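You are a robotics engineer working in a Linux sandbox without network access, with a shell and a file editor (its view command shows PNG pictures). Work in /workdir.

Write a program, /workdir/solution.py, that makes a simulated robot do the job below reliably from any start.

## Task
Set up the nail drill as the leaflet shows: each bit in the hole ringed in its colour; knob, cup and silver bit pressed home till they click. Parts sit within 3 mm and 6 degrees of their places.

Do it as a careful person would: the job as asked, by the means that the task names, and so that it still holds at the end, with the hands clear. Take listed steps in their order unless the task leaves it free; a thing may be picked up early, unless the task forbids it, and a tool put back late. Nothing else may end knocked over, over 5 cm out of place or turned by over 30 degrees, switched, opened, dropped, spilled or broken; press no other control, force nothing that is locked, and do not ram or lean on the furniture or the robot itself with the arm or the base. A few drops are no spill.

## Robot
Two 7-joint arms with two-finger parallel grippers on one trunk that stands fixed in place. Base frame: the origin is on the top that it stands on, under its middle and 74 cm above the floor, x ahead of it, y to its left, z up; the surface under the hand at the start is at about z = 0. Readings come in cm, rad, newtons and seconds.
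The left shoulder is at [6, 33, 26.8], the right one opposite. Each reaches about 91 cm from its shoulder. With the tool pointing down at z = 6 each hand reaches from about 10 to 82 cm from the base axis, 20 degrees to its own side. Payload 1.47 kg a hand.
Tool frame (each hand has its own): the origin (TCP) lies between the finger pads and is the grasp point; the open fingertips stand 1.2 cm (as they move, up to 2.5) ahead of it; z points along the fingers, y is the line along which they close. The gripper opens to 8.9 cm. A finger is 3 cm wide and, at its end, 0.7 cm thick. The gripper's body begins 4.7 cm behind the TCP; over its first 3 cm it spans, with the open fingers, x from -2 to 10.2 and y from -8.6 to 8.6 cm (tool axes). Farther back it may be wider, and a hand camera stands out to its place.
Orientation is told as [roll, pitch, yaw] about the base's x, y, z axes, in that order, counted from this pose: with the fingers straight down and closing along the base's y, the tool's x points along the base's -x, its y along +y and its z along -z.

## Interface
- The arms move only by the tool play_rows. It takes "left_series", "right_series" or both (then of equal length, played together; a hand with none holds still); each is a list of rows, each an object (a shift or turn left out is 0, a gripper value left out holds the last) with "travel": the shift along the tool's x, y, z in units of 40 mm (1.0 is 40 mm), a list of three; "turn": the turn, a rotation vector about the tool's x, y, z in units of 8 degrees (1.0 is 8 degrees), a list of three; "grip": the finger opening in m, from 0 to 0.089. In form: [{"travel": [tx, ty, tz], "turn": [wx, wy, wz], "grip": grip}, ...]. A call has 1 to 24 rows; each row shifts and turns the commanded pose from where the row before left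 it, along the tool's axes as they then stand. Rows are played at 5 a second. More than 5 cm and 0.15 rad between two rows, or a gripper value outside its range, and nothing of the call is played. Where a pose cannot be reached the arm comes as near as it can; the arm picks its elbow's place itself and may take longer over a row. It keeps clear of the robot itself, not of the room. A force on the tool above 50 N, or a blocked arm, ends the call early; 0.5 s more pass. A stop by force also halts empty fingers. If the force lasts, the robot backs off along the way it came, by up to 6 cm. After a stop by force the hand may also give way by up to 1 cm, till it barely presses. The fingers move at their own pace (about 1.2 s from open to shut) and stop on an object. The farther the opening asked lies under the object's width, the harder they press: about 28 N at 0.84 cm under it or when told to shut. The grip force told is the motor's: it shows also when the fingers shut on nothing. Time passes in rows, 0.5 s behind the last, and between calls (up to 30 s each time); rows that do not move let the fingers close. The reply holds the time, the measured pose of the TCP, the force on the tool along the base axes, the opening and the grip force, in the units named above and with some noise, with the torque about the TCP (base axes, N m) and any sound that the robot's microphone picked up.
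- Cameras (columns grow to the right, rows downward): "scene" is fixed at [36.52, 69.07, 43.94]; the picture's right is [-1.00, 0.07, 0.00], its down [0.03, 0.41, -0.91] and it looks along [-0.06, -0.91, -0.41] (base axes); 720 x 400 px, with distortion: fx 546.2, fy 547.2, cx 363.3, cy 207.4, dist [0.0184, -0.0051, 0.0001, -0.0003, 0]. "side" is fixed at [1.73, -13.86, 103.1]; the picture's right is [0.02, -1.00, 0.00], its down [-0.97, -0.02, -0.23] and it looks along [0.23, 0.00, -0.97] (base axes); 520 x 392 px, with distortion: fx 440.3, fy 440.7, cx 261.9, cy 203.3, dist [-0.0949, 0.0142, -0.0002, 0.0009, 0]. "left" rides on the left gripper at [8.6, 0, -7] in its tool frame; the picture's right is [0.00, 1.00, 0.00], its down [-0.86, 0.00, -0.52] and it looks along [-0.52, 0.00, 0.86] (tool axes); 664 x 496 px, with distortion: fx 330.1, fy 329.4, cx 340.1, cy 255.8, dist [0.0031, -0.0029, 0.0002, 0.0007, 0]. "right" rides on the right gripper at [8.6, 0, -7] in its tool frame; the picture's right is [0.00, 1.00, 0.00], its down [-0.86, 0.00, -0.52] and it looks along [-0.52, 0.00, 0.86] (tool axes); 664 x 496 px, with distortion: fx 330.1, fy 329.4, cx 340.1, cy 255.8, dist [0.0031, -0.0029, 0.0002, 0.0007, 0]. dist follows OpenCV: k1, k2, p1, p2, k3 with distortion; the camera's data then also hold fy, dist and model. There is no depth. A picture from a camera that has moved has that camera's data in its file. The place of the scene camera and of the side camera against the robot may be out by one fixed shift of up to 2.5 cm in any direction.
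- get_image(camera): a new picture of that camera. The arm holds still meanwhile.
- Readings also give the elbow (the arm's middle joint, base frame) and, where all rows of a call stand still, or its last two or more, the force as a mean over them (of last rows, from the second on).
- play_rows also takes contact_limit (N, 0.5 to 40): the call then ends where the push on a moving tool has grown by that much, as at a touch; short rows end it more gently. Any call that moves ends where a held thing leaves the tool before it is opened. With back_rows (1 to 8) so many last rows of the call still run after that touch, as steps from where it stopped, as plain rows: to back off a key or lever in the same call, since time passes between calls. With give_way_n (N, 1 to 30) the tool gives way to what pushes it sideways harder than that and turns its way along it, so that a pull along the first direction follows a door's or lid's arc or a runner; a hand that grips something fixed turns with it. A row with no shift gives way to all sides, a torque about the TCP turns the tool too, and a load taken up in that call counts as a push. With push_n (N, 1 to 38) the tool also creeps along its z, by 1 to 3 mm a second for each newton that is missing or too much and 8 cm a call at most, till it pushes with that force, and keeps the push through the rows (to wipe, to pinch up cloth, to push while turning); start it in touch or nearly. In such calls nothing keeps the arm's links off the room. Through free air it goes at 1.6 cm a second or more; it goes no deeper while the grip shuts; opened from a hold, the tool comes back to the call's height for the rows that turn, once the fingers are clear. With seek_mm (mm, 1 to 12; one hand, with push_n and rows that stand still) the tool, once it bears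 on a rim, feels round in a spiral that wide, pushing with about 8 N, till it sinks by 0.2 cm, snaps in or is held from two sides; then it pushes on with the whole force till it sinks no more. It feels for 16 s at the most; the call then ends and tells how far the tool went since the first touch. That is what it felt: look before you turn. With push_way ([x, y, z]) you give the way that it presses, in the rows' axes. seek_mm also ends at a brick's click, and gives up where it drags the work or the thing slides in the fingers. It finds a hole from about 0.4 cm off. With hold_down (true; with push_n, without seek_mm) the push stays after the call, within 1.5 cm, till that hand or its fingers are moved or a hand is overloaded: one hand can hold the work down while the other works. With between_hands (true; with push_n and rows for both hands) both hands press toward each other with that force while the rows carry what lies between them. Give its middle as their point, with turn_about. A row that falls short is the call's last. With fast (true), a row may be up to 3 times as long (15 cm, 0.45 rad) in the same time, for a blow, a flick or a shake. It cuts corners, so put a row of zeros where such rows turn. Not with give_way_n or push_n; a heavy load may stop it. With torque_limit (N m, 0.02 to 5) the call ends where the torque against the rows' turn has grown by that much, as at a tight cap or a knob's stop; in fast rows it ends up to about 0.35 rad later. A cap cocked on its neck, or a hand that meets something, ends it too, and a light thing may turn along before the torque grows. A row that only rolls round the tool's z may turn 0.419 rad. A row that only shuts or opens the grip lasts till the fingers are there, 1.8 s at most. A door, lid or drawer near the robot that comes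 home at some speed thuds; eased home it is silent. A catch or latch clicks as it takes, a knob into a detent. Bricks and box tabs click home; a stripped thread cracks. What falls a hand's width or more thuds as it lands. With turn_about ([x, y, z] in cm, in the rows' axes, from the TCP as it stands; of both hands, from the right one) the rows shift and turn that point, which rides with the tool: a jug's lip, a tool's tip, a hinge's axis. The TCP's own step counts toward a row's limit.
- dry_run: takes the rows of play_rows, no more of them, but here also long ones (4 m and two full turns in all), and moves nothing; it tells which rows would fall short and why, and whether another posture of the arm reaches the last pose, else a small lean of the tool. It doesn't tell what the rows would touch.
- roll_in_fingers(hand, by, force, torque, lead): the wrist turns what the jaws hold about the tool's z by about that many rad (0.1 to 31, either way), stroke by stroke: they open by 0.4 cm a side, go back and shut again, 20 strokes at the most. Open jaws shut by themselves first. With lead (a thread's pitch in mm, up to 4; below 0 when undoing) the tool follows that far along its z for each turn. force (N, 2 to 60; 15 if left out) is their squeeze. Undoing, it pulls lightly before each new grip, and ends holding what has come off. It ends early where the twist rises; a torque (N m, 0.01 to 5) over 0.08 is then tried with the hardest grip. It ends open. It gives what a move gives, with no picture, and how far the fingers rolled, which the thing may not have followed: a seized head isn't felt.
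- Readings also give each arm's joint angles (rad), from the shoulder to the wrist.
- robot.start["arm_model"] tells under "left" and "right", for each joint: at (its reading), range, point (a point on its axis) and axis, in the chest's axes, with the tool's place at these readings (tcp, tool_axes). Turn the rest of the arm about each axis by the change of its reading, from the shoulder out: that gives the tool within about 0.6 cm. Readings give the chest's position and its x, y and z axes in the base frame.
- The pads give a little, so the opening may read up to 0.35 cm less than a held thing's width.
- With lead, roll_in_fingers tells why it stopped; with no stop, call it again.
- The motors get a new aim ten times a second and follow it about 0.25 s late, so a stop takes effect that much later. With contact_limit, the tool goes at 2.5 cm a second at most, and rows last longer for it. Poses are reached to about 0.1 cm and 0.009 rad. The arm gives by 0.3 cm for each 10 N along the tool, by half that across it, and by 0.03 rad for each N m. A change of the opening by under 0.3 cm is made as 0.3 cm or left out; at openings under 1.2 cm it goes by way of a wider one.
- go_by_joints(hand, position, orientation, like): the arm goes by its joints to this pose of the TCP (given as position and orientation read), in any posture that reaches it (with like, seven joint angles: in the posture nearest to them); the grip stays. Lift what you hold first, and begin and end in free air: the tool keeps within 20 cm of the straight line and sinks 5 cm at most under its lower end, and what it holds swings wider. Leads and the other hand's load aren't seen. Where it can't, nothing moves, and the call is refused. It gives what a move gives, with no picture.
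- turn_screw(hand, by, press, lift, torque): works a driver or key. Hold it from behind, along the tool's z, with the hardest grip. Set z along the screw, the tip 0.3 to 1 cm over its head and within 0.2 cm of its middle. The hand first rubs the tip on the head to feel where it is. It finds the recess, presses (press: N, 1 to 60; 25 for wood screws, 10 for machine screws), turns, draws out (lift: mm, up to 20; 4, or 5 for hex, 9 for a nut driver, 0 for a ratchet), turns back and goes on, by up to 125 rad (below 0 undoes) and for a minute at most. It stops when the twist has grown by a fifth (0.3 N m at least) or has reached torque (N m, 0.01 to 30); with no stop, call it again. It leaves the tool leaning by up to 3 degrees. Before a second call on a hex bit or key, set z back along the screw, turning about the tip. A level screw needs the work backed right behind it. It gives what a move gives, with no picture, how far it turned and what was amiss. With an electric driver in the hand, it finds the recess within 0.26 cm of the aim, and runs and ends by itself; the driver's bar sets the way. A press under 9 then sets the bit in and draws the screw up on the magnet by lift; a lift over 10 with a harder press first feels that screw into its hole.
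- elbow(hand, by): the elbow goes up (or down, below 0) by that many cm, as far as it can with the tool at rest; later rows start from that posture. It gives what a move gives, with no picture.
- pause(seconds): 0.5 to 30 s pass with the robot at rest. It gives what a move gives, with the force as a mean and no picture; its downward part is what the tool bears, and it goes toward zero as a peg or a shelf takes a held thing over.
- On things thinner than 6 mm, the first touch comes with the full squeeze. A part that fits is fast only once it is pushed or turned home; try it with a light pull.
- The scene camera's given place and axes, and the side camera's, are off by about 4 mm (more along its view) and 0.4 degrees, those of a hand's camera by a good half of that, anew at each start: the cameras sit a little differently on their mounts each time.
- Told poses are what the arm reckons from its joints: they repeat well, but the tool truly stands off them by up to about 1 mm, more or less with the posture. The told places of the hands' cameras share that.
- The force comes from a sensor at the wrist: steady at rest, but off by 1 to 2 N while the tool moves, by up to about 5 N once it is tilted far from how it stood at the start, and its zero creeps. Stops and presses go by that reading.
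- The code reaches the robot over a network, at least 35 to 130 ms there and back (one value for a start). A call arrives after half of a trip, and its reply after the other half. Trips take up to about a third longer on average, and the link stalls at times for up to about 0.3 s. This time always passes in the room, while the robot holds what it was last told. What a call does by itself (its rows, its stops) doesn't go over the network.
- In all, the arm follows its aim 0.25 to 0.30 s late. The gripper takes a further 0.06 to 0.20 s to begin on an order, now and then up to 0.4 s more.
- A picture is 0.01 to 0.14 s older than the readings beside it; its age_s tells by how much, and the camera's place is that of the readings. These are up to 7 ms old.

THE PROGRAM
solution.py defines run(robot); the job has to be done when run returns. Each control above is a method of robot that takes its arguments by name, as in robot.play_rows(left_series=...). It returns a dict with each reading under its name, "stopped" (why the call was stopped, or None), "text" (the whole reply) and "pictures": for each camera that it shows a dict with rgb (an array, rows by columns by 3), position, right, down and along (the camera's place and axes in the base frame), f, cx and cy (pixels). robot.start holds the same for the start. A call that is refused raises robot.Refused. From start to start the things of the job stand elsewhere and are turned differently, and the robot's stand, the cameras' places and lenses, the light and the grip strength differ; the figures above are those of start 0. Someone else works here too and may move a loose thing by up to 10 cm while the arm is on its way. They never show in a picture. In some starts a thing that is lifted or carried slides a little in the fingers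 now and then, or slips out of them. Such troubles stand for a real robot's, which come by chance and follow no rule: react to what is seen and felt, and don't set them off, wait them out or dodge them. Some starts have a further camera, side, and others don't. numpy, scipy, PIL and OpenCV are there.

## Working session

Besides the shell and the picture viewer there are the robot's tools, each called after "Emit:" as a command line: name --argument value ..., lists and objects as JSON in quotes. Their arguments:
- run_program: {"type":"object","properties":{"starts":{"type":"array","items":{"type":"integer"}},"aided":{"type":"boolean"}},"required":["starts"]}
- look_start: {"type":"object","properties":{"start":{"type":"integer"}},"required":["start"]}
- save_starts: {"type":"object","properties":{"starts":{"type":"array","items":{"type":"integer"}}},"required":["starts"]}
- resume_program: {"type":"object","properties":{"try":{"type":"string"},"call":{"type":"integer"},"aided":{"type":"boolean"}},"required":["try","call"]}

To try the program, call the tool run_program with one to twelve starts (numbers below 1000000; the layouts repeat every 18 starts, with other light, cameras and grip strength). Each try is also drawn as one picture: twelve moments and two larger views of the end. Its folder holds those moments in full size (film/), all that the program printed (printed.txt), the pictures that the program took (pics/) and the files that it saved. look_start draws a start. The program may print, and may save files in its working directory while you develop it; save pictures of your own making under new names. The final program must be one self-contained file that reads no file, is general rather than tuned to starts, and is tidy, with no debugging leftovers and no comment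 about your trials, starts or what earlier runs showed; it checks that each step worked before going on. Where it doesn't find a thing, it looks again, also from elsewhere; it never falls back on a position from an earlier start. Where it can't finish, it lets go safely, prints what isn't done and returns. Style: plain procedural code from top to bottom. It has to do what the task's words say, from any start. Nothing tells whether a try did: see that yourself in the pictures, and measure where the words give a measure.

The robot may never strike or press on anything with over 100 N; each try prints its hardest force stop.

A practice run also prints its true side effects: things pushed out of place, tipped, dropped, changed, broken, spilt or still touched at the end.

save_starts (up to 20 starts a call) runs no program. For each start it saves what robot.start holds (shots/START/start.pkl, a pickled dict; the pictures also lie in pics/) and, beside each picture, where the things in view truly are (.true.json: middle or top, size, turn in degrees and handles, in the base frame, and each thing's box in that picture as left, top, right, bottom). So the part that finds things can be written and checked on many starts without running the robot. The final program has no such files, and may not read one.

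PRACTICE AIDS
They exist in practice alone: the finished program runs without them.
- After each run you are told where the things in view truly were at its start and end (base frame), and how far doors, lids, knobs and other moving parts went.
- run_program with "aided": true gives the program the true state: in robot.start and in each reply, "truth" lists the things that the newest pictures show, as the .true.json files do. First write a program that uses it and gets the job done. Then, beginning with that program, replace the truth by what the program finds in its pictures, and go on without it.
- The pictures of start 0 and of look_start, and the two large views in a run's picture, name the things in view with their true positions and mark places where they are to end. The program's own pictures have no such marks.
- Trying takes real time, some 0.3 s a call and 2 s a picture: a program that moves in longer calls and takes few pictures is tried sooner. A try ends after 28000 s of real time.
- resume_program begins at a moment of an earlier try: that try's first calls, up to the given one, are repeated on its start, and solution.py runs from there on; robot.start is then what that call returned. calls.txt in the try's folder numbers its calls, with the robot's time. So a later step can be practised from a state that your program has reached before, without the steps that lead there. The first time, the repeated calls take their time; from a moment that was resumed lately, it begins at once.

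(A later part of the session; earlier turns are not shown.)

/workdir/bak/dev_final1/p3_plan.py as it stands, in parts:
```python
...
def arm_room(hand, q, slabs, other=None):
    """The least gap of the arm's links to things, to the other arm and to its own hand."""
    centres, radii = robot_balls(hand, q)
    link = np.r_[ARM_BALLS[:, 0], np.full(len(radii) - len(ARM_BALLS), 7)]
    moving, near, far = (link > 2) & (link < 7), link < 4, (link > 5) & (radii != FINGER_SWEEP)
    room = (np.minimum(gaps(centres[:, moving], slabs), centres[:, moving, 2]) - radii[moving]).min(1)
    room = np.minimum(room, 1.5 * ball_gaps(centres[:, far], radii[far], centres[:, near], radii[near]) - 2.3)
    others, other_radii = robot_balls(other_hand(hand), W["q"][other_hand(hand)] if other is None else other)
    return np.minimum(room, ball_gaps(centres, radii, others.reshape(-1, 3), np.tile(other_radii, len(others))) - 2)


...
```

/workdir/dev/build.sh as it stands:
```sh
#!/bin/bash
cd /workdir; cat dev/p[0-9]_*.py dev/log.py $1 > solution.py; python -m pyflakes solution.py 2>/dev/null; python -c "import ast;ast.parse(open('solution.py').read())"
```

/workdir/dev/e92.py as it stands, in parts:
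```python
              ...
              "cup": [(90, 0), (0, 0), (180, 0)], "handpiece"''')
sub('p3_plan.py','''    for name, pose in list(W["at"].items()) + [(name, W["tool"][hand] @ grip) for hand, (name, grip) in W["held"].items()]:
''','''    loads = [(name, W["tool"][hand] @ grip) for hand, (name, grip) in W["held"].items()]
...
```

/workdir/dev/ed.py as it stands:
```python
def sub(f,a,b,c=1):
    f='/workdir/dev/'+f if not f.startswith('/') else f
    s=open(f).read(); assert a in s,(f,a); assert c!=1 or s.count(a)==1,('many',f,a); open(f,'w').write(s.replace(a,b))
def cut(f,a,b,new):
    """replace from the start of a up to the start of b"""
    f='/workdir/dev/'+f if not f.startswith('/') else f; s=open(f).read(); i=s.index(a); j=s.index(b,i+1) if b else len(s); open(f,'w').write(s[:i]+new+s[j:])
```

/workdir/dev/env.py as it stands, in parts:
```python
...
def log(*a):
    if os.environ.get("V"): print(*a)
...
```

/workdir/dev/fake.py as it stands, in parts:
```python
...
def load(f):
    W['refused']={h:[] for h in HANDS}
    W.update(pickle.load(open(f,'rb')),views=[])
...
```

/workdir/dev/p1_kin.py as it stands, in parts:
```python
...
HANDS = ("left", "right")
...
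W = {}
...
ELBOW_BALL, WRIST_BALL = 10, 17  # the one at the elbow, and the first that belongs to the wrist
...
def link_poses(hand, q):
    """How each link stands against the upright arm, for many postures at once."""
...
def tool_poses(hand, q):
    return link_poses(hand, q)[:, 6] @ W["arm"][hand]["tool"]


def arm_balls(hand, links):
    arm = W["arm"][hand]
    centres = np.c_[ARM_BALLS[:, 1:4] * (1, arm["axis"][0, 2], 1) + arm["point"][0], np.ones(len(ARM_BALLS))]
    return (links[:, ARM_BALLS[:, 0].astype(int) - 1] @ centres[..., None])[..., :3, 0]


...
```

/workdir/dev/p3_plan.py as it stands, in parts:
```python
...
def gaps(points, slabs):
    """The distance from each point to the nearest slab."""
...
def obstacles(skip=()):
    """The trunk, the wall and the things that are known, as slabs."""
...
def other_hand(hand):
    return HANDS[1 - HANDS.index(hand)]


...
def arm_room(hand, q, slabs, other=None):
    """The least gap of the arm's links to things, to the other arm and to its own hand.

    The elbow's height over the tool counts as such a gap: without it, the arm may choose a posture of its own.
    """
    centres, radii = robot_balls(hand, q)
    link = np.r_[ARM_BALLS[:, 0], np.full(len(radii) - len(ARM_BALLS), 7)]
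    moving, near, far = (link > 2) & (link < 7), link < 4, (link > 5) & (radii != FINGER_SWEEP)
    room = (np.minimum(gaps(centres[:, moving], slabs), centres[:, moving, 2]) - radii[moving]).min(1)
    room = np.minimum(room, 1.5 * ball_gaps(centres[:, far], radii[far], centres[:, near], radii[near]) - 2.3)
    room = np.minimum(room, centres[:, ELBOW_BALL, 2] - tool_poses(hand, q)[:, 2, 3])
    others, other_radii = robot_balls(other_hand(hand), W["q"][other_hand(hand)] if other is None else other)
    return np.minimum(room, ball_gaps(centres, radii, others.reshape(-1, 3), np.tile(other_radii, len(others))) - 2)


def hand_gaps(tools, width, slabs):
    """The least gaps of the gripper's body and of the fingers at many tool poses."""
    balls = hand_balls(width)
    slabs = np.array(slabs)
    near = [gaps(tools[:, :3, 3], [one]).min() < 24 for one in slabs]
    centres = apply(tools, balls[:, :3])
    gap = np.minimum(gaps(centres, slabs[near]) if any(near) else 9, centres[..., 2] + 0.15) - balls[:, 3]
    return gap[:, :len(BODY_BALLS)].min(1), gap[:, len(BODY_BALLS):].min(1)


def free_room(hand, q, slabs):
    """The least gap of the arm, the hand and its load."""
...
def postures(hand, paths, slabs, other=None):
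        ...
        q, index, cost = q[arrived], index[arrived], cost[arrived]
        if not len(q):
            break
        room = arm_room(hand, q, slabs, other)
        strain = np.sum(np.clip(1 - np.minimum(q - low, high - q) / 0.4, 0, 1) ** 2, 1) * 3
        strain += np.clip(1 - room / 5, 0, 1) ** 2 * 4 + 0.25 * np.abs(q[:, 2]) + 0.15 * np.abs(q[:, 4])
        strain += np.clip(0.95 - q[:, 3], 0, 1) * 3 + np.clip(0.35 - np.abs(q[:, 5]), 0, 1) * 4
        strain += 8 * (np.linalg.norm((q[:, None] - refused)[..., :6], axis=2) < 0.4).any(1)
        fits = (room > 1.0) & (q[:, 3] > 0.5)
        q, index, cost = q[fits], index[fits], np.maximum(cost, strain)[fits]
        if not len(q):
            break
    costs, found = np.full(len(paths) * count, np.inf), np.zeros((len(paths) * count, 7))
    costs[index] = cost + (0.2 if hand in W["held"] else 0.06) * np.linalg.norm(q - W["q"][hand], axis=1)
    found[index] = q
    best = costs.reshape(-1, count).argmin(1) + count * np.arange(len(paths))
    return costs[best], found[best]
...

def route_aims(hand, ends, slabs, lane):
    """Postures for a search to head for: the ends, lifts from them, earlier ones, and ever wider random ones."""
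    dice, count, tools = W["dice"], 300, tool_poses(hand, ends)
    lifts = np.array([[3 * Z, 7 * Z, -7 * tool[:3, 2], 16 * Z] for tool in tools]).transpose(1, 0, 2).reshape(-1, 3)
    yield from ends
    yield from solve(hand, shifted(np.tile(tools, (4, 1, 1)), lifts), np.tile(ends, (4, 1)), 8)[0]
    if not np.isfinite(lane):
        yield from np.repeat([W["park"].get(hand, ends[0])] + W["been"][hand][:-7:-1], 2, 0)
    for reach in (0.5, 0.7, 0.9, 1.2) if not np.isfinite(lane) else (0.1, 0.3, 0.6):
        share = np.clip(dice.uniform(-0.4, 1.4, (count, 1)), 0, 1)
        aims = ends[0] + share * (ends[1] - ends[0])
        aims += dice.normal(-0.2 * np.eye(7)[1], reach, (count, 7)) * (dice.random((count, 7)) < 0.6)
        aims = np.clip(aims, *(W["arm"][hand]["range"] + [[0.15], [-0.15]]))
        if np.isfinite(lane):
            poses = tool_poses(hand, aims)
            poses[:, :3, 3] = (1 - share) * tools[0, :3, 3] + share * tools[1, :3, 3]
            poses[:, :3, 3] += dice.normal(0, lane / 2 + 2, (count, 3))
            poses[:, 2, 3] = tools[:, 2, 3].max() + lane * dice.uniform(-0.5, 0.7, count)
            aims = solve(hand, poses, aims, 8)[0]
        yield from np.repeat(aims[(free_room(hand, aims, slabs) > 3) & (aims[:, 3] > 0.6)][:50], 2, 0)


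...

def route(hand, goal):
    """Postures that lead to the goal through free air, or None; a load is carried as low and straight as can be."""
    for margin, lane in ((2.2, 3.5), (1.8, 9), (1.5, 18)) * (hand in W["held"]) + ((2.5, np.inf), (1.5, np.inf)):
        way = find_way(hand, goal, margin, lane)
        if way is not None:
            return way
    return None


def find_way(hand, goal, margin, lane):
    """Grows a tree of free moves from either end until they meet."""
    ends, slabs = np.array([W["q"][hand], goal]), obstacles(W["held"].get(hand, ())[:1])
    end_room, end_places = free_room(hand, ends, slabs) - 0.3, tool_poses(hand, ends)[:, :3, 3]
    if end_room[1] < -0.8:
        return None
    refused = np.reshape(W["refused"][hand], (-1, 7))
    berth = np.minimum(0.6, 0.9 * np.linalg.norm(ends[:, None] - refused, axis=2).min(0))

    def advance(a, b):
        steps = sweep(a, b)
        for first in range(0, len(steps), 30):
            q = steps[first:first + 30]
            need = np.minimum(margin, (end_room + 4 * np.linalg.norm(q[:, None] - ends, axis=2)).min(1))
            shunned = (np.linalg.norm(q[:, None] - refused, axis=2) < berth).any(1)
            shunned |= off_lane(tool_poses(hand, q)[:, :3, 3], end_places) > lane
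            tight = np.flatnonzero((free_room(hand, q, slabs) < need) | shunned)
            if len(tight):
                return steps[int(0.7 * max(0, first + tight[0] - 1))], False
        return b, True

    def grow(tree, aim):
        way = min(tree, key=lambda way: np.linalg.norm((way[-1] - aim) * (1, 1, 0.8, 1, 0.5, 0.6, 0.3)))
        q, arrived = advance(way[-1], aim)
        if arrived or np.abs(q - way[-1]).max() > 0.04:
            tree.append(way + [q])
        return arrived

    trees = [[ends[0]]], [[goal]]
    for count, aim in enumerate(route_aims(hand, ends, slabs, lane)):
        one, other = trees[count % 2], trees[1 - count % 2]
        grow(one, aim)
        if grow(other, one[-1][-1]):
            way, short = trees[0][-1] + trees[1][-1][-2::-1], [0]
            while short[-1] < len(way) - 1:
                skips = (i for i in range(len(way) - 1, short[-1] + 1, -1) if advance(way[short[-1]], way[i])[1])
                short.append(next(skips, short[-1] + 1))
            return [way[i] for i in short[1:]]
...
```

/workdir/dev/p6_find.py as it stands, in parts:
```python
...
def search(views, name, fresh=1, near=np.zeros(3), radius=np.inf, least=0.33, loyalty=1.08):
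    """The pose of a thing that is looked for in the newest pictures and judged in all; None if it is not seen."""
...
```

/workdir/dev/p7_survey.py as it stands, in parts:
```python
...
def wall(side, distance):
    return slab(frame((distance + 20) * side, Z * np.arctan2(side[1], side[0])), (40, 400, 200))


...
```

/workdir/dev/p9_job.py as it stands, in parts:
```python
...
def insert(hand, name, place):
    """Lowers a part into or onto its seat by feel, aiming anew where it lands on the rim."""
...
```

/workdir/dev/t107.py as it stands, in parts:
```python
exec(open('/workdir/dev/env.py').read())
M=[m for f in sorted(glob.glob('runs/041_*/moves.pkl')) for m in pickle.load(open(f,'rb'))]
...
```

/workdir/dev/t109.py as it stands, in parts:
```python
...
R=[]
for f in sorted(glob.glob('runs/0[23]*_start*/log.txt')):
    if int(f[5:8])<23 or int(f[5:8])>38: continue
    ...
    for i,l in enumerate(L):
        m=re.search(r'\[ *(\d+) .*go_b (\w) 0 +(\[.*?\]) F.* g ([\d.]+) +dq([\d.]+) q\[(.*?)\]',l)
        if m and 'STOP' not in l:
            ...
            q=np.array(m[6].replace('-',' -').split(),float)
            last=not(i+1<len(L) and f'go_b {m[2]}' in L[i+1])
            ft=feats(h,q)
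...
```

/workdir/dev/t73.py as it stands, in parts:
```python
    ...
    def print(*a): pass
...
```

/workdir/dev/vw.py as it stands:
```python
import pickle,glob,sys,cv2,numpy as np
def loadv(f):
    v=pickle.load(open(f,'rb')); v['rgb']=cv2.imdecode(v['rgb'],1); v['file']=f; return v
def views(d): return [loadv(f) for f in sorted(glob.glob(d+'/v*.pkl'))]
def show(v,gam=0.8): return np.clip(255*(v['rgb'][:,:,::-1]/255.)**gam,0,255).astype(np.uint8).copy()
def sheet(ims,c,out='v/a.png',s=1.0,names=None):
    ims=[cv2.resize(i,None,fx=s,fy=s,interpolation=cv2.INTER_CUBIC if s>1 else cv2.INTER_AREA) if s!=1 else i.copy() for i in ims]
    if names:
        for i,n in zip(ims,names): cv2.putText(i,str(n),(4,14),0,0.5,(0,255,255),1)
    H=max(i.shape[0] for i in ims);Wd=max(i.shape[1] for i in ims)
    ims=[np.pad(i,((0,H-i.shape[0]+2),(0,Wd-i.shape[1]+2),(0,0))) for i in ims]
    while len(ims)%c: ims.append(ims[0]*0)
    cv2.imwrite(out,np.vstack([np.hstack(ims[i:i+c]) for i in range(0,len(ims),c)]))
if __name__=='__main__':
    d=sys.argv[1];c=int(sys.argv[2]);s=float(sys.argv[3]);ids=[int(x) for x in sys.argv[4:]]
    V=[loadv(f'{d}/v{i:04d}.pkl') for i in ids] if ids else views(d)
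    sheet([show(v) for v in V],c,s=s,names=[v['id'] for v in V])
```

```bash
cd /workdir; nproc; cat > dev/t110.py <<'E'
exec(open('/workdir/dev/env.py').read())
import re, multiprocessing as mp
cases=[]
for f in sorted(glob.glob('runs/0[23]*_start*/log.txt')):
    if int(f[5:8])<23 or int(f[5:8])>38: continue
    d=os.path.dirname(f); cps=sorted(int(c[-8:-4]) for c in glob.glob(d+'/c[0-9]*.pkl'))
    if not cps: continue
    L=open(f).read().split('\n'); cur={}; run_=None
    for i,l in enumerate(L):
        m=re.search(r'\[ *(\d+) .*go_b (\w) 0 +(\[.*?\]) F.* g ([\d.]+) +dq([\d.]+) q\[(.*?)\]',l)
        if m and 'STOP' not in l:
            h={'l':'left','r':'right'}[m[2]]; q=np.array(m[6].replace('-',' -').split(),float)
            if run_ is None: run_=(dict(cur),0)
            run_=(run_[0],run_[1]+1); cur[h]=q
            if not(i+1<len(L) and f'go_b {m[2]}' in L[i+1]):
                c=[c for c in cps if c<=int(m[1])]
                if run_[1]>=4 and len(run_[0])==2 and c and float(m[4])<10 and float(m[5])<0.2:
                    cases.append((f'{d}/c{c[-1]:04d}.pkl',h,run_[0],q,run_[1]))
                run_=None
def one(c):
    f,h,qs,goal,n=c
    W.update(pickle.load(open(f,'rb'))); W['q']=dict(qs); W['held']={}; W['refused']={k:[] for k in HANDS}
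    W['dice']=np.random.default_rng(1)
    for k in HANDS: W['tool'][k]=tool_poses(k,qs[k])[0]
    et=lambda q:(arm_balls(h,link_poses(h,q))[:,10,2]-tool_poses(h,q)[:,2,3]).min()
    if et(np.array([qs[h],goal]))<1: return None
    t=time.process_time(); way=route(h,goal); t=time.process_time()-t
    return (-1,t,0) if way is None else (len(way),t,et(np.array(way)))
rng=np.random.default_rng(0); sel=[cases[i] for i in rng.permutation(len(cases))[:260]]
with mp.Pool(int(os.environ.get('NP',4))) as p: R=p.map(one,sel,1)
pickle.dump(R,open('/tmp/route_'+os.environ.get('SRC','dev').replace('/','_')+'.pkl','wb'))
R=np.array([r for r in R if r]); ok=R[:,0]>0
print(len(cases),len(R),'ok',ok.sum(),'waypoints',R[ok,0].mean().round(2),'cpu',R[:,1].mean().round(2),R[:,1].max().round(1),'e_t<0',(R[ok,2]<0).sum())
E
export OMP_NUM_THREADS=1 OPENBLAS_NUM_THREADS=1; time SRC=bak/dev_final1 NP=$(nproc) python dev/t110.py; time NP=$(nproc) python dev/t110.py
```

```text
2
333 253 ok 247 waypoints 2.66 cpu 0.59 8.3 e_t<0 67
333 253 ok 233 waypoints 2.75 cpu 1.21 8.3 e_t<0 0
real	2m31.133s
user	2m27.759s
sys	0m3.273s

real	5m6.409s
user	4m59.991s
sys	0m6.297s
```

```bash
cd /workdir; cat > dev/t111.py <<'E'
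exec(open('/workdir/dev/t110.py').read().split('with mp.Pool')[0])
A=pickle.load(open('/tmp/route_bak_dev_final1.pkl','rb')); B=pickle.load(open('/tmp/route_dev.pkl','rb'))
np.set_printoptions(precision=1)
for c,a,b in zip(sel,A,B):
    if b and b[0]<0:
        f,h,qs,goal,n=c; W.update(pickle.load(open(f,'rb')))
        o=other_hand(h)
        et=lambda q:(arm_balls(h,link_poses(h,q))[:,10,2]-tool_poses(h,q)[:,2,3]).min()
        print(f[5:-4],h,n,'old',a[0],round(a[2]),'from park' if np.abs(qs[h]-W['park'][h]).max()<0.2 else '','to park' if np.abs(goal-W['park'][h]).max()<0.2 else '','other parked' if np.abs(qs[o]-W['park'][o]).max()<0.2 else '',qs[h],goal,round(et(qs[h])),round(et(goal)),tool_poses(h,qs[h])[0,:3,3],tool_poses(h,goal)[0,:3,3])
E
python dev/t111.py
```

```text
029_start51/c0356 right 4 old 3 -3 from park  other parked [-0.8 -0.8 -0.   2.3 -0.   1.7 -0.8] [ 2.5 -0.1  0.1  2.3 -0.4  1.5 -2.6] 15 37 [ 21.6 -49.1  36. ] [-14.   -9.9  19.2]
031_start60/c0469 left 4 old -1 0 from park  other parked [-0.7 -0.8 -0.1  2.3 -0.   1.7 -1.6] [1.1 0.4 0.2 1.9 0.3 0.7 0.6] 15 39 [21.6 49.1 36. ] [ 18.5 -24.1  12.4]
030_start103/c0411 right 5 old 4 -1 from park   [-0.8 -0.8 -0.   2.3 -0.   1.7 -0.8] [ 2.4  0.4  0.3  2.8  2.  -1.3 -0.5] 15 36 [ 21.6 -49.1  36.1] [ 5.8 -7.9 16. ]
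024_start57/c0464 right 4 old -1 0   other parked [ 1.2  0.5  0.   2.6 -0.1 -1.2 -1.4] [ 0.7  0.5  0.5  2.1  0.3  1.2 -2.6] 35 45 [23.  17.8 15.3] [10.5  4.4  4.8]
031_start60/c0743 right 5 old 2 -3 from park  other parked [-0.8 -0.8 -0.   2.3 -0.   1.7 -0.8] [ 2.5 -0.2  0.2  2.4 -0.4  1.5 -2.6] 15 37 [ 21.6 -49.   36.1] [-13.3 -13.   19.5]
024_start70/c0227 left 4 old 3 -7 from park   [-0.8 -0.8  0.   2.3  0.   1.7  2.3] [ 2.8  0.6 -0.2  2.7  2.3 -1.2  0. ] 15 32 [21.6 49.1 36.1] [10.7 12.1 16.2]
030_start103/c0247 right 6 old 5 -53    [ 1.9 -0.4 -1.9  1.1 -0.   1.8 -0.8] [ 2.8  0.5 -0.6  2.5  2.4 -1.1 -1.8] 5 34 [ 54.9 -42.8  48.3] [12.8 -8.7 16.4]
023_start48/c0149 left 4 old -1 0 from park   [-0.9 -0.8  0.4  2.1  0.3  1.8 -1.3] [ 1.4 -0.1 -0.1  2.8 -1.7  1.1  1.2] 10 43 [31.4 36.2 40.7] [32.6  5.3 13.4]
024_start59/c0122 left 5 old -1 0  to park  [ 3.   0.5 -1.2  2.9 -1.3  1.1  2.9] [-0.8 -0.8  0.   2.3  0.   1.7  2.3] 39 15 [27.5 10.2 13. ] [21.6 49.1 36.1]
027_start52/c0244 left 6 old 4 -23 from park   [-0.9 -0.8  0.   2.3  0.   1.7  2.3] [ 2.4  0.4  0.2  2.8  2.2 -1.2  0.7] 15 37 [19.9 50.6 36.1] [10.7 12.5 14.6]
027_start52/c0154 left 6 old 3 -58  to park  [ 2.5 -0.7  0.1  2.7  2.  -1.3 -1.1] [-0.8 -0.8  0.   2.3  0.   1.7  2.3] 15 15 [ 6.   6.  37.4] [21.6 49.1 36.1]
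029_start40/c0214 left 4 old 2 -3 from park  other parked [-0.8 -0.8  0.   2.3  0.   1.7 -0.8] [ 2.5 -0.2  0.2  2.4 -0.4  1.5 -2.6] 15 37 [21.6 49.1 36.1] [-13.3  13.1  19.5]
027_start56/c1259 right 4 old -1 0    [ 1.3  0.5 -0.   2.6 -0.1 -1.2 -1.4] [ 1.2  0.9  0.2  1.2  0.1  1.3 -2.3] 35 35 [17.8 19.2 15.3] [15.5 27.5  5.8]
029_start36/c0163 left 6 old 3 7 from park  other parked [-0.8 -0.8 -0.   2.3 -0.   1.7 -0.8] [ 2.5 -0.2  0.1  2.4 -0.6  1.2  1.2] 15 37 [21.6 49.1 36.1] [-17.7   5.2  19.9]
024_start70/c0361 right 7 old 4 -2    [ 2.8  0.6 -0.4  2.6  2.2 -1.  -0.1] [ 1.9 -0.4 -1.9  1.1 -0.1  1.8 -0.8] 36 6 [11.3 -6.7 12.7] [ 54.8 -45.2  47.5]
030_start103/c0442 right 6 old 2 -35    [ 2.5 -0.4  0.9  2.9  2.   0.1 -1.2] [ 1.9 -0.4 -1.9  1.1 -0.1  1.8 -0.8] 46 6 [-26.6 -29.5   9.2] [ 54.8 -45.2  47.5]
027_start52/c0082 left 7 old 3 -25 from park   [-0.9 -0.8  0.   2.3  0.   1.7  2.3] [ 2.5  0.4  0.1  2.7  2.3 -1.2 -0.6] 15 37 [19.9 50.6 36.1] [ 8.6 12.7 14.5]
029_start45/c0759 right 5 old 4 -8  to park  [ 0.7 -1.   2.1  2.8 -0.1  1.2  2.3] [-0.8 -0.8 -0.   2.3 -0.   1.7 -0.8] 29 15 [ 12.4 -14.5  11.8] [ 21.6 -49.1  36.1]
024_start59/c0323 left 8 old -1 0    [ 1.3  0.4  0.2  2.2 -1.1  0.1 -2.1] [ 1.8  0.4 -0.2  2.3 -0.2 -0.1 -2.8] 45 45 [  4.7 -23.1   6.7] [  3.  -24.    7.1]
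023_start34/c0211 left 4 old 4 -40 from park   [-0.9 -0.8  0.   2.3  0.   1.7  2.3] [ 2.8  0.6 -0.2  2.7  2.3 -1.2  0. ] 15 32 [19.9 50.6 36. ] [10.7 12.1 16.1]
```

```bash
cd /workdir; cat > /tmp/e2.py <<'E'
import sys; sys.path.insert(0,'/workdir/dev')
from ed import *
f='p3_plan.py'
sub(f,'''    """The least gap of the arm's links to things, to the other arm and to its own hand.

    The elbow's height over the tool counts as such a gap: without it, the arm may choose a posture of its own.
    """
''','''    """The least gap of the arm's links to things, to the other arm and to its own hand."""
''')
sub(f,'''    room = np.minimum(room, centres[:, ELBOW_BALL, 2] - tool_poses(hand, q)[:, 2, 3])
''','')
sub(f,'''def hand_gaps(''','''def elbow_over_tool(hand, q):
    """How much higher the elbow is than the tool; asked for a lower elbow, the arm may choose a posture of its own."""
    links = link_poses(hand, q)
    return arm_balls(hand, links)[:, ELBOW_BALL, 2] - (links[:, 6] @ W["arm"][hand]["tool"])[:, 2, 3]


def hand_gaps(''')
sub(f,'''fits = (room > 1.0) & (q[:, 3] > 0.5)''','''fits = (room > 1.0) & (q[:, 3] > 0.5) & (elbow_over_tool(hand, q) > 1)''')
sub(f,'def route_aims(hand, ends, slabs, lane):','def route_aims(hand, ends, room, lane):')
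sub(f,'aims[(free_room(hand, aims, slabs) > 3)','aims[(room(aims) > 3)')
cut(f,'def route(hand','    if end_room[1]','''def route(hand, goal):
    """Postures that lead to the goal through free air, or None; a load is carried as low and straight as can be.

    The tool goes higher than the elbow only as a last resort, and never beside a wall.
    """
    terms = [(2.2, 3.5, 0), (1.8, 9, 0), (1.5, 18, 0)] * (hand in W["held"]) + [(2.5, np.inf, 0), (1.5, np.inf, 1)]
    if gaps(W["arm"][hand]["point"][0], W["walls"]) > 40:
        terms += [(1.5, np.inf, 10), (1.5, np.inf, np.inf)]
    for margin, lane, leeway in terms:
        way = find_way(hand, goal, margin, lane, leeway)
        if way is not None:
            return way
    return None


def find_way(hand, goal, margin, lane, leeway):
    """Grows a tree of free moves from either end until they meet."""
    ends, slabs = np.array([W["q"][hand], goal]), obstacles(W["held"].get(hand, ())[:1])

    def room(q):
        return np.minimum(free_room(hand, q, slabs), elbow_over_tool(hand, q) + leeway)

    end_room, end_places = room(ends) - 0.3, tool_poses(hand, ends)[:, :3, 3]
''')
sub(f,'(free_room(hand, q, slabs) < need)','(room(q) < need)')
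sub(f,'route_aims(hand, ends, slabs, lane)):','route_aims(hand, ends, room, lane)):')
E
python /tmp/e2.py; cat > dev/t112.py <<'E'
exec(open('/workdir/dev/t110.py').read().split('with mp.Pool')[0])
A=pickle.load(open('/tmp/route_bak_dev_final1.pkl','rb')); B=pickle.load(open('/tmp/route_dev.pkl','rb'))
for c,a,b in zip(sel,A,B):
    if b and b[0]<0 and a[0]>0:
        r=one(c); print(c[0][5:-4],c[1],'old',a[0],round(a[2]),'new',np.round(r,1),'wall',gaps(W["arm"][c[1]]["point"][0], W["walls"]).round(),flush=True)
E
export OMP_NUM_THREADS=1 OPENBLAS_NUM_THREADS=1; time python dev/t112.py; python - <<'E'
exec(open('/workdir/dev/env.py').read())
seen={}
for f in sorted(glob.glob('runs/0[23]*_start*/c0*.pkl')):
    n=int(f.split('start')[1].split('/')[0])%18
    if n in seen or int(f[5:8])<23: continue
    d=pickle.load(open(f,'rb')); seen[n]=[float(gaps(d['arm'][h]['point'][0],d['walls']).round()) for h in HANDS]
print(sorted(seen.items()))
E
```

```text
029_start51/c0356 right old 3 -3 new [3.  8.3 2.3] wall 70.0
030_start103/c0411 right old 4 -1 new [  5.   12.9 -56.3] wall 66.0
031_start60/c0743 right old 2 -3 new [ 3.   5.3 11.8] wall 70.0
024_start70/c0227 left old 3 -7 new [  4.   12.6 -40.4] wall 66.0
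030_start103/c0247 right old 5 -53 new [-1.  13.2  0. ] wall 66.0
027_start52/c0244 left old 4 -23 new [  3.   13.4 -31.3] wall 66.0
027_start52/c0154 left old 3 -58 new [ 3.   8.5 -5.5] wall 66.0
029_start40/c0214 left old 2 -3 new [ 3.   5.7 11.8] wall 70.0
029_start36/c0163 left old 3 7 new [4.  9.9 2.9] wall 70.0
024_start70/c0361 right old 4 -2 new [ 7.   9.4 -5.1] wall 66.0
030_start103/c0442 right old 2 -35 new [  3.   12.  -52.1] wall 66.0
027_start52/c0082 left old 3 -25 new [ 3.  13.1 -2.7] wall 66.0
029_start45/c0759 right old 4 -8 new [ 5.   5.9 -8.3] wall 70.0
023_start34/c0211 left old 4 -40 new [  4.   13.8 -44.7] wall 66.0
[(0, [70.0, 70.0]), (1, [70.0, 70.0]), (2, [70.0, 70.0]), (3, [70.0, 70.0]), (4, [70.0, 70.0]), (5, [70.0, 70.0]), (6, [72.0, 72.0]), (7, [70.0, 70.0]), (8, [70.0, 70.0]), (9, [70.0, 70.0]), (10, [70.0, 70.0]), (11, [70.0, 70.0]), (12, [13.0, 79.0]), (13, [66.0, 66.0]), (14, [70.0, 70.0]), (15, [70.0, 70.0]), (16, [66.0, 66.0]), (17, [70.0, 70.0])]
real	2m24.809s
user	2m21.955s
sys	0m2.750s
```

```bash
cd /workdir; dev/build.sh
```

```text
(no output)
```

Emit:
run_program --starts '[120,138,156]' --aided true

```text
start 120: the program ran to its end; ended at 1077 s after 604 calls; force stops 0; side effects: none; picture: runs/042_start120/film.png
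truly, at the start (base frame, cm): bit block middle [30.8, 24.3, 1.7], turned 64.0 degrees; green bullet bit middle [26.5, 5.2, 3.0], turned -177.0 degrees; yellow barrel bit middle [16.9, 4.7, 2.8], turned -177.0 degrees; pink cone bit middle [32.9, 5.6, 2.8], turned -177.0 degrees; blue ball bit middle [20.5, -5.7, 0.4], turned 43.0 degrees; white flame bit middle [29.7, 5.4, 2.8], turned -177.0 degrees; red drum bit middle [14.3, -5.2, 0.6], turned 53.0 degrees; wire brush middle [36.0, 5.7, 3.7], turned -177.0 degrees; orange sanding sleeve middle [69.3, 10.1, 1.0], turned 86.0 degrees; orange sanding sleeve middle [67.2, -23.8, 1.0], turned 92.0 degrees; purple sanding sleeve middle [58.4, 19.3, 1.0], turned -110.0 degrees; purple sanding sleeve middle [49.1, -10.6, 1.0], turned 94.0 degrees; clear hood middle [40.9, -23.4, 2.8], turned -12.0 degrees; drill handpiece middle [85.0, 7.9, 1.8], turned 88.0 degrees; speed knob middle [47.6, 14.2, 0.9], turned 119.0 degrees; charging cup middle [77.7, 15.4, 1.8], turned 176.0 degrees
truly, at the end (base frame, cm): bit block middle [51.1, 2.6, 6.1], turned 1.0 degrees; green bullet bit middle [45.3, 4.1, 7.3], turned -132.0 degrees; yellow barrel bit middle [48.1, 4.0, 7.1], turned 131.0 degrees; pink cone bit middle [51.1, 4.1, 7.1], turned -135.0 degrees; blue ball bit middle [45.3, 1.0, 6.8], turned 177.0 degrees; white flame bit middle [48.2, 1.1, 7.1], turned 158.0 degrees; red drum bit middle [51.1, 1.1, 6.8], turned 170.0 degrees; wire brush middle [44.9, -3.5, 6.3], turned 136.0 degrees; orange sanding sleeve middle [54.0, 4.1, 7.4], turned 0.0 degrees; orange sanding sleeve middle [56.9, 4.1, 7.4], turned 7.0 degrees; purple sanding sleeve middle [56.9, 1.1, 7.4], turned -129.0 degrees; purple sanding sleeve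 middle [54.0, 1.1, 7.4], turned 138.0 degrees; clear hood middle [51.1, 2.6, 7.8], turned 1.0 degrees; drill handpiece middle [63.3, 3.2, 10.6], turned 101.0 degrees; speed knob middle [63.4, -3.1, 5.9], turned -172.0 degrees; charging cup middle [63.3, 3.1, 6.4], turned 55.0 degrees
the brush is not where it was
the cup has to be taken anew
the handpiece has to be taken anew
The nail drill is set up.

start 138: the program ran to its end; ended at 1014 s after 590 calls; force stops 0; side effects: none; picture: runs/042_start138/film.png
truly, at the start (base frame, cm): bit block middle [30.8, 24.3, 1.7], turned 64.0 degrees; green bullet bit middle [26.5, 5.2, 3.0], turned -177.0 degrees; yellow barrel bit middle [16.9, 4.7, 2.8], turned -177.0 degrees; pink cone bit middle [32.9, 5.6, 2.8], turned -177.0 degrees; blue ball bit middle [20.5, -5.7, 0.4], turned 43.0 degrees; white flame bit middle [29.7, 5.4, 2.8], turned -177.0 degrees; red drum bit middle [14.3, -5.2, 0.6], turned 53.0 degrees; wire brush middle [36.0, 5.7, 3.7], turned -177.0 degrees; orange sanding sleeve middle [69.3, 10.1, 1.0], turned 86.0 degrees; orange sanding sleeve middle [67.2, -23.8, 1.0], turned 92.0 degrees; purple sanding sleeve middle [58.4, 19.3, 1.0], turned -110.0 degrees; purple sanding sleeve middle [49.1, -10.6, 1.0], turned 94.0 degrees; clear hood middle [40.9, -23.4, 2.8], turned -12.0 degrees; drill handpiece middle [85.0, 7.9, 1.8], turned 88.0 degrees; speed knob middle [47.6, 14.2, 0.9], turned 119.0 degrees; charging cup middle [77.7, 15.4, 1.8], turned 176.0 degrees
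truly, at the end (base frame, cm): bit block middle [51.1, 2.4, 6.1], turned 0.0 degrees; green bullet bit middle [45.3, 4.0, 7.3], turned -114.0 degrees; yellow barrel bit middle [48.1, 3.8, 7.1], turned 134.0 degrees; pink cone bit middle [51.1, 3.9, 7.1], turned -135.0 degrees; blue ball bit middle [45.4, 1.0, 6.8], turned -159.0 degrees; white flame bit middle [48.3, 0.9, 7.1], turned 154.0 degrees; red drum bit middle [51.1, 0.9, 6.8], turned 170.0 degrees; wire brush middle [44.9, -3.6, 6.3], turned -112.0 degrees; orange sanding sleeve middle [56.9, 3.9, 7.4], turned 0.0 degrees; orange sanding sleeve middle [54.0, 3.9, 7.4], turned 111.0 degrees; purple sanding sleeve middle [56.9, 0.9, 7.4], turned -128.0 degrees; purple sanding sleeve middle [54.0, 0.9, 7.4], turned 172.0 degrees; clear hood middle [51.2, 2.4, 7.8], turned 0.0 degrees; drill handpiece middle [63.4, 2.6, 10.6], turned -57.0 degrees; speed knob middle [63.3, -3.5, 5.9], turned -172.0 degrees; charging cup middle [63.4, 2.7, 6.4], turned 79.0 degrees
the cup has to be taken anew
the handpiece has to be taken anew
The nail drill is set up.

start 156: the program ran to its end; ended at 1001 s after 579 calls; force stops 0; side effects: none; picture: runs/042_start156/film.png
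truly, at the start (base frame, cm): bit block middle [30.8, 24.3, 1.7], turned 64.0 degrees; green bullet bit middle [26.5, 5.2, 3.0], turned -177.0 degrees; yellow barrel bit middle [16.9, 4.7, 2.8], turned -177.0 degrees; pink cone bit middle [32.9, 5.6, 2.8], turned -177.0 degrees; blue ball bit middle [20.5, -5.7, 0.4], turned 43.0 degrees; white flame bit middle [29.7, 5.4, 2.8], turned -177.0 degrees; red drum bit middle [14.3, -5.2, 0.6], turned 53.0 degrees; wire brush middle [36.0, 5.7, 3.7], turned -177.0 degrees; orange sanding sleeve middle [69.3, 10.1, 1.0], turned 86.0 degrees; orange sanding sleeve middle [67.2, -23.8, 1.0], turned 92.0 degrees; purple sanding sleeve middle [58.4, 19.3, 1.0], turned -110.0 degrees; purple sanding sleeve middle [49.1, -10.6, 1.0], turned 94.0 degrees; clear hood middle [40.9, -23.4, 2.8], turned -12.0 degrees; drill handpiece middle [85.0, 7.9, 1.8], turned 88.0 degrees; speed knob middle [47.6, 14.2, 0.9], turned 119.0 degrees; charging cup middle [77.7, 15.4, 1.8], turned 176.0 degrees
truly, at the end (base frame, cm): bit block middle [51.1, 2.5, 6.1], turned 0.0 degrees; green bullet bit middle [45.2, 4.1, 7.3], turned -133.0 degrees; yellow barrel bit middle [48.3, 4.0, 7.1], turned 114.0 degrees; pink cone bit middle [51.2, 4.1, 7.1], turned -135.0 degrees; blue ball bit middle [45.3, 1.0, 6.8], turned 174.0 degrees; white flame bit middle [48.3, 1.0, 7.1], turned 157.0 degrees; red drum bit middle [51.2, 0.9, 6.8], turned 167.0 degrees; wire brush middle [45.0, -3.5, 6.3], turned 46.0 degrees; orange sanding sleeve middle [54.1, 4.0, 7.4], turned 16.0 degrees; orange sanding sleeve middle [57.0, 4.1, 7.4], turned 8.0 degrees; purple sanding sleeve middle [57.0, 1.1, 7.4], turned -36.0 degrees; purple sanding sleeve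 middle [54.1, 1.0, 7.4], turned 4.0 degrees; clear hood middle [51.2, 2.5, 7.8], turned 1.0 degrees; drill handpiece middle [63.5, 2.9, 10.6], turned 101.0 degrees; speed knob middle [63.4, -3.3, 5.9], turned -172.0 degrees; charging cup middle [63.4, 2.9, 6.4], turned 76.0 degrees
the cup has to be taken anew
the handpiece has to be taken anew
The nail drill is set up.
```

```bash
cd /workdir; cp bak/final1.py solution.py; for s in 120 138 156; do echo == $s; grep -c go_b runs/042_start$s/log.txt; grep go_b runs/042_start$s/log.txt | grep -E "dq(0\.[2-9]|[1-9])" | cut -c1-200; grep -E "PRESS|stand_at|TROUBLE|REFUSED|one camera" runs/042_start$s/log.txt | cut -c1-170; grep "watch cost" runs/042_start$s/log.txt | sed 's/.*watch cost//' | tr '\n' ';'; echo; done; echo old; grep "watch cost" runs/036_start138/log.txt | sed 's/.*watch cost//' | tr '\n' ';'; cat dev/last.py | head -30
```

```text
== 120
200
[ 158  320.5   517 cpu 106]     go_b r 0  [17.3, 4.86, 10.33] F [-0.8, 0.5, 1.5] w 2.56 g 0.1  dq0.26 q[ 1.  -0.   0.3  2.5  0.1  0.7 -0. ]  
[ 167  339.9   543 cpu 108]     go_b l 0  [27.64, 17.95, 7.86] F [0.3, 1.5, 1.7] w 1.77 g 0.1  dq0.24 q[ 1.3  0.   0.1  2.9 -1.2  1.2  2.4]  
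[  47  124.2   219 cpu  65] stand_at the left arm has no free way
[  47  124.2   223 cpu  69] stand_at the left arm has no free way
[ 134  283.6   463 cpu 100] stand_at the left arm has no free way
[ 382  662.3  1079 cpu 162] stand_at the left arm has no free way
[ 439  752.1  1255 cpu 176] TROUBLE the brush is not where it was
[ 489  857.3  1384 cpu 196] TROUBLE the cup has to be taken anew
[ 542  969.1  1605 cpu 211] TROUBLE the handpiece has to be taken anew
 4.6 of 0.6; 3.2 of 1.3; 3.4 of 1.1; 7.0 of 4.3; 4.8 of 3.2; 5.3 of 3.2; 4.9 of 3.3; 6.0 of 3.8; 6.0 of 3.8; 6.1 of 3.7; 6.5 of 3.7; 2.7 of 1.1; 3.7 of 3.5; 5.6 of 3.2; 2.5 of 2.0; 1.3 of 0.8; 2.3 of 2.3;
== 138
202
[ 158  317.1   524 cpu 103]     go_b l 0  [29.81, 32.28, 26.46] F [-0.2, -0.2, -0.1] w 1.76 g 0.0  dq0.20 q[ 1.3 -0.  -0.1  2.9 -1.1  2.  -2.3]  
[ 586 1009.9  1700 cpu 217]     go_b r 0  [57.5, -6.45, 33.05] F [3.0, 0.7, 0.6] w 2.0 g 0.1  dq0.21 q[-1.   1.3  1.7  2.5  0.  -0.6 -2.1]  
[  46  122.5   217 cpu  65] stand_at the left arm has no free way
[ 472  805.5  1332 cpu 186] TROUBLE the cup has to be taken anew
[ 513  896.0  1503 cpu 203]    REFUSED go_by_joints it found no way there; nothing moved [ 0.51  0.32  0.07  2.48 -1.36 -0.63  0.48]
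[ 513  896.0  1503 cpu 203]    REFUSED go_by_joints it found no way there; nothing moved [ 0.52  0.45  0.08  2.12 -1.5  -0.39  0.84]
[ 521  909.4  1520 cpu 203] TROUBLE the handpiece has to be taken anew
 2.9 of 0.6; 4.3 of 1.3; 3.2 of 1.0; 6.2 of 4.3; 6.2 of 3.1; 5.3 of 3.3; 5.2 of 3.3; 6.7 of 3.8; 6.5 of 3.8; 6.1 of 3.8; 6.1 of 3.9; 1.5 of 1.3; 3.8 of 3.6; 3.6 of 3.1; 3.8 of 2.2; 0.7 of 0.7; 2.3 of 2.3;
== 156
190
[ 159  320.4   518 cpu 102]     go_b r 0  [17.12, 4.76, 10.48] F [0.0, 0.3, 0.1] w 2.56 g 0.2  dq0.25 q[ 1.  -0.   0.3  2.5  0.1  0.7 -0.4]  
[ 201  391.3   621 cpu 114]     go_b l 0  [33.74, 4.42, 15.05] F [-0.1, -2.3, 0.4] w 1.76 g 0.0  dq0.24 q[ 1.2 -0.   0.1  2.7 -1.5  1.2 -2.3]  
[ 525  917.7  1506 cpu 199]     go_b l 0  [50.63, 11.33, 32.27] F [-2.9, -2.5, -0.4] w 3.08 g 0.1  dq1.31 q[ 1.3  0.6 -1.2  2.6 -0.2 -1.7 -0. ]  
[  46  122.5   215 cpu  64] stand_at the left arm has no free way
[  46  122.5   221 cpu  68] stand_at the left arm has no free way
[ 462  782.9  1292 cpu 176] TROUBLE the cup has to be taken anew
[ 508  878.9  1456 cpu 193] TROUBLE the handpiece has to be taken anew
[ 522  911.3  1496 cpu 199]    REFUSED go_by_joints it found no way there; nothing moved [-0.07  0.03  0.94  2.55 -0.4  -0.91 -0.74]
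 4.6 of 0.6; 4.2 of 1.3; 3.3 of 1.2; 6.2 of 4.2; 4.1 of 2.9; 5.4 of 3.5; 5.8 of 3.3; 6.1 of 3.9; 6.0 of 3.9; 6.3 of 3.8; 6.1 of 3.8; 1.4 of 0.9; 4.0 of 3.7; 3.5 of 3.1; 3.7 of 2.2; 1.1 of 0.7; 2.6 of 2.6;
old
 2.8 of 0.6; 4.2 of 1.2; 3.2 of 1.0; 6.2 of 4.3;import sys,glob,cv2,numpy as np,json,re
rows=[]
for d in sorted(glob.glob(f'/workdir/runs/{sys.argv[1]}_start*')):
    fs=sorted(glob.glob(d+'/pics/*_left.png')+glob.glob(d+'/pics/*_right.png'),key=lambda f:int(f.split('/')[-1].split('_')[0]))[-2:]
    ims=[]
    for f in fs:
        im=cv2.imread(f); im=(255*(im/255.)**0.75).astype(np.uint8)[20:420,90:570]; cv2.putText(im,d[-8:]+' '+f.split('/')[-1],(4,14),0,0.5,(0,0,255),1); ims.append(im)
    rows.append(np.hstack(ims))
rows+=[rows[0]*0]*(len(rows)%2)
cv2.imwrite('/workdir/v/a.png',np.vstack([np.hstack(rows[i:i+2]) for i in range(0,len(rows),2)]))
```

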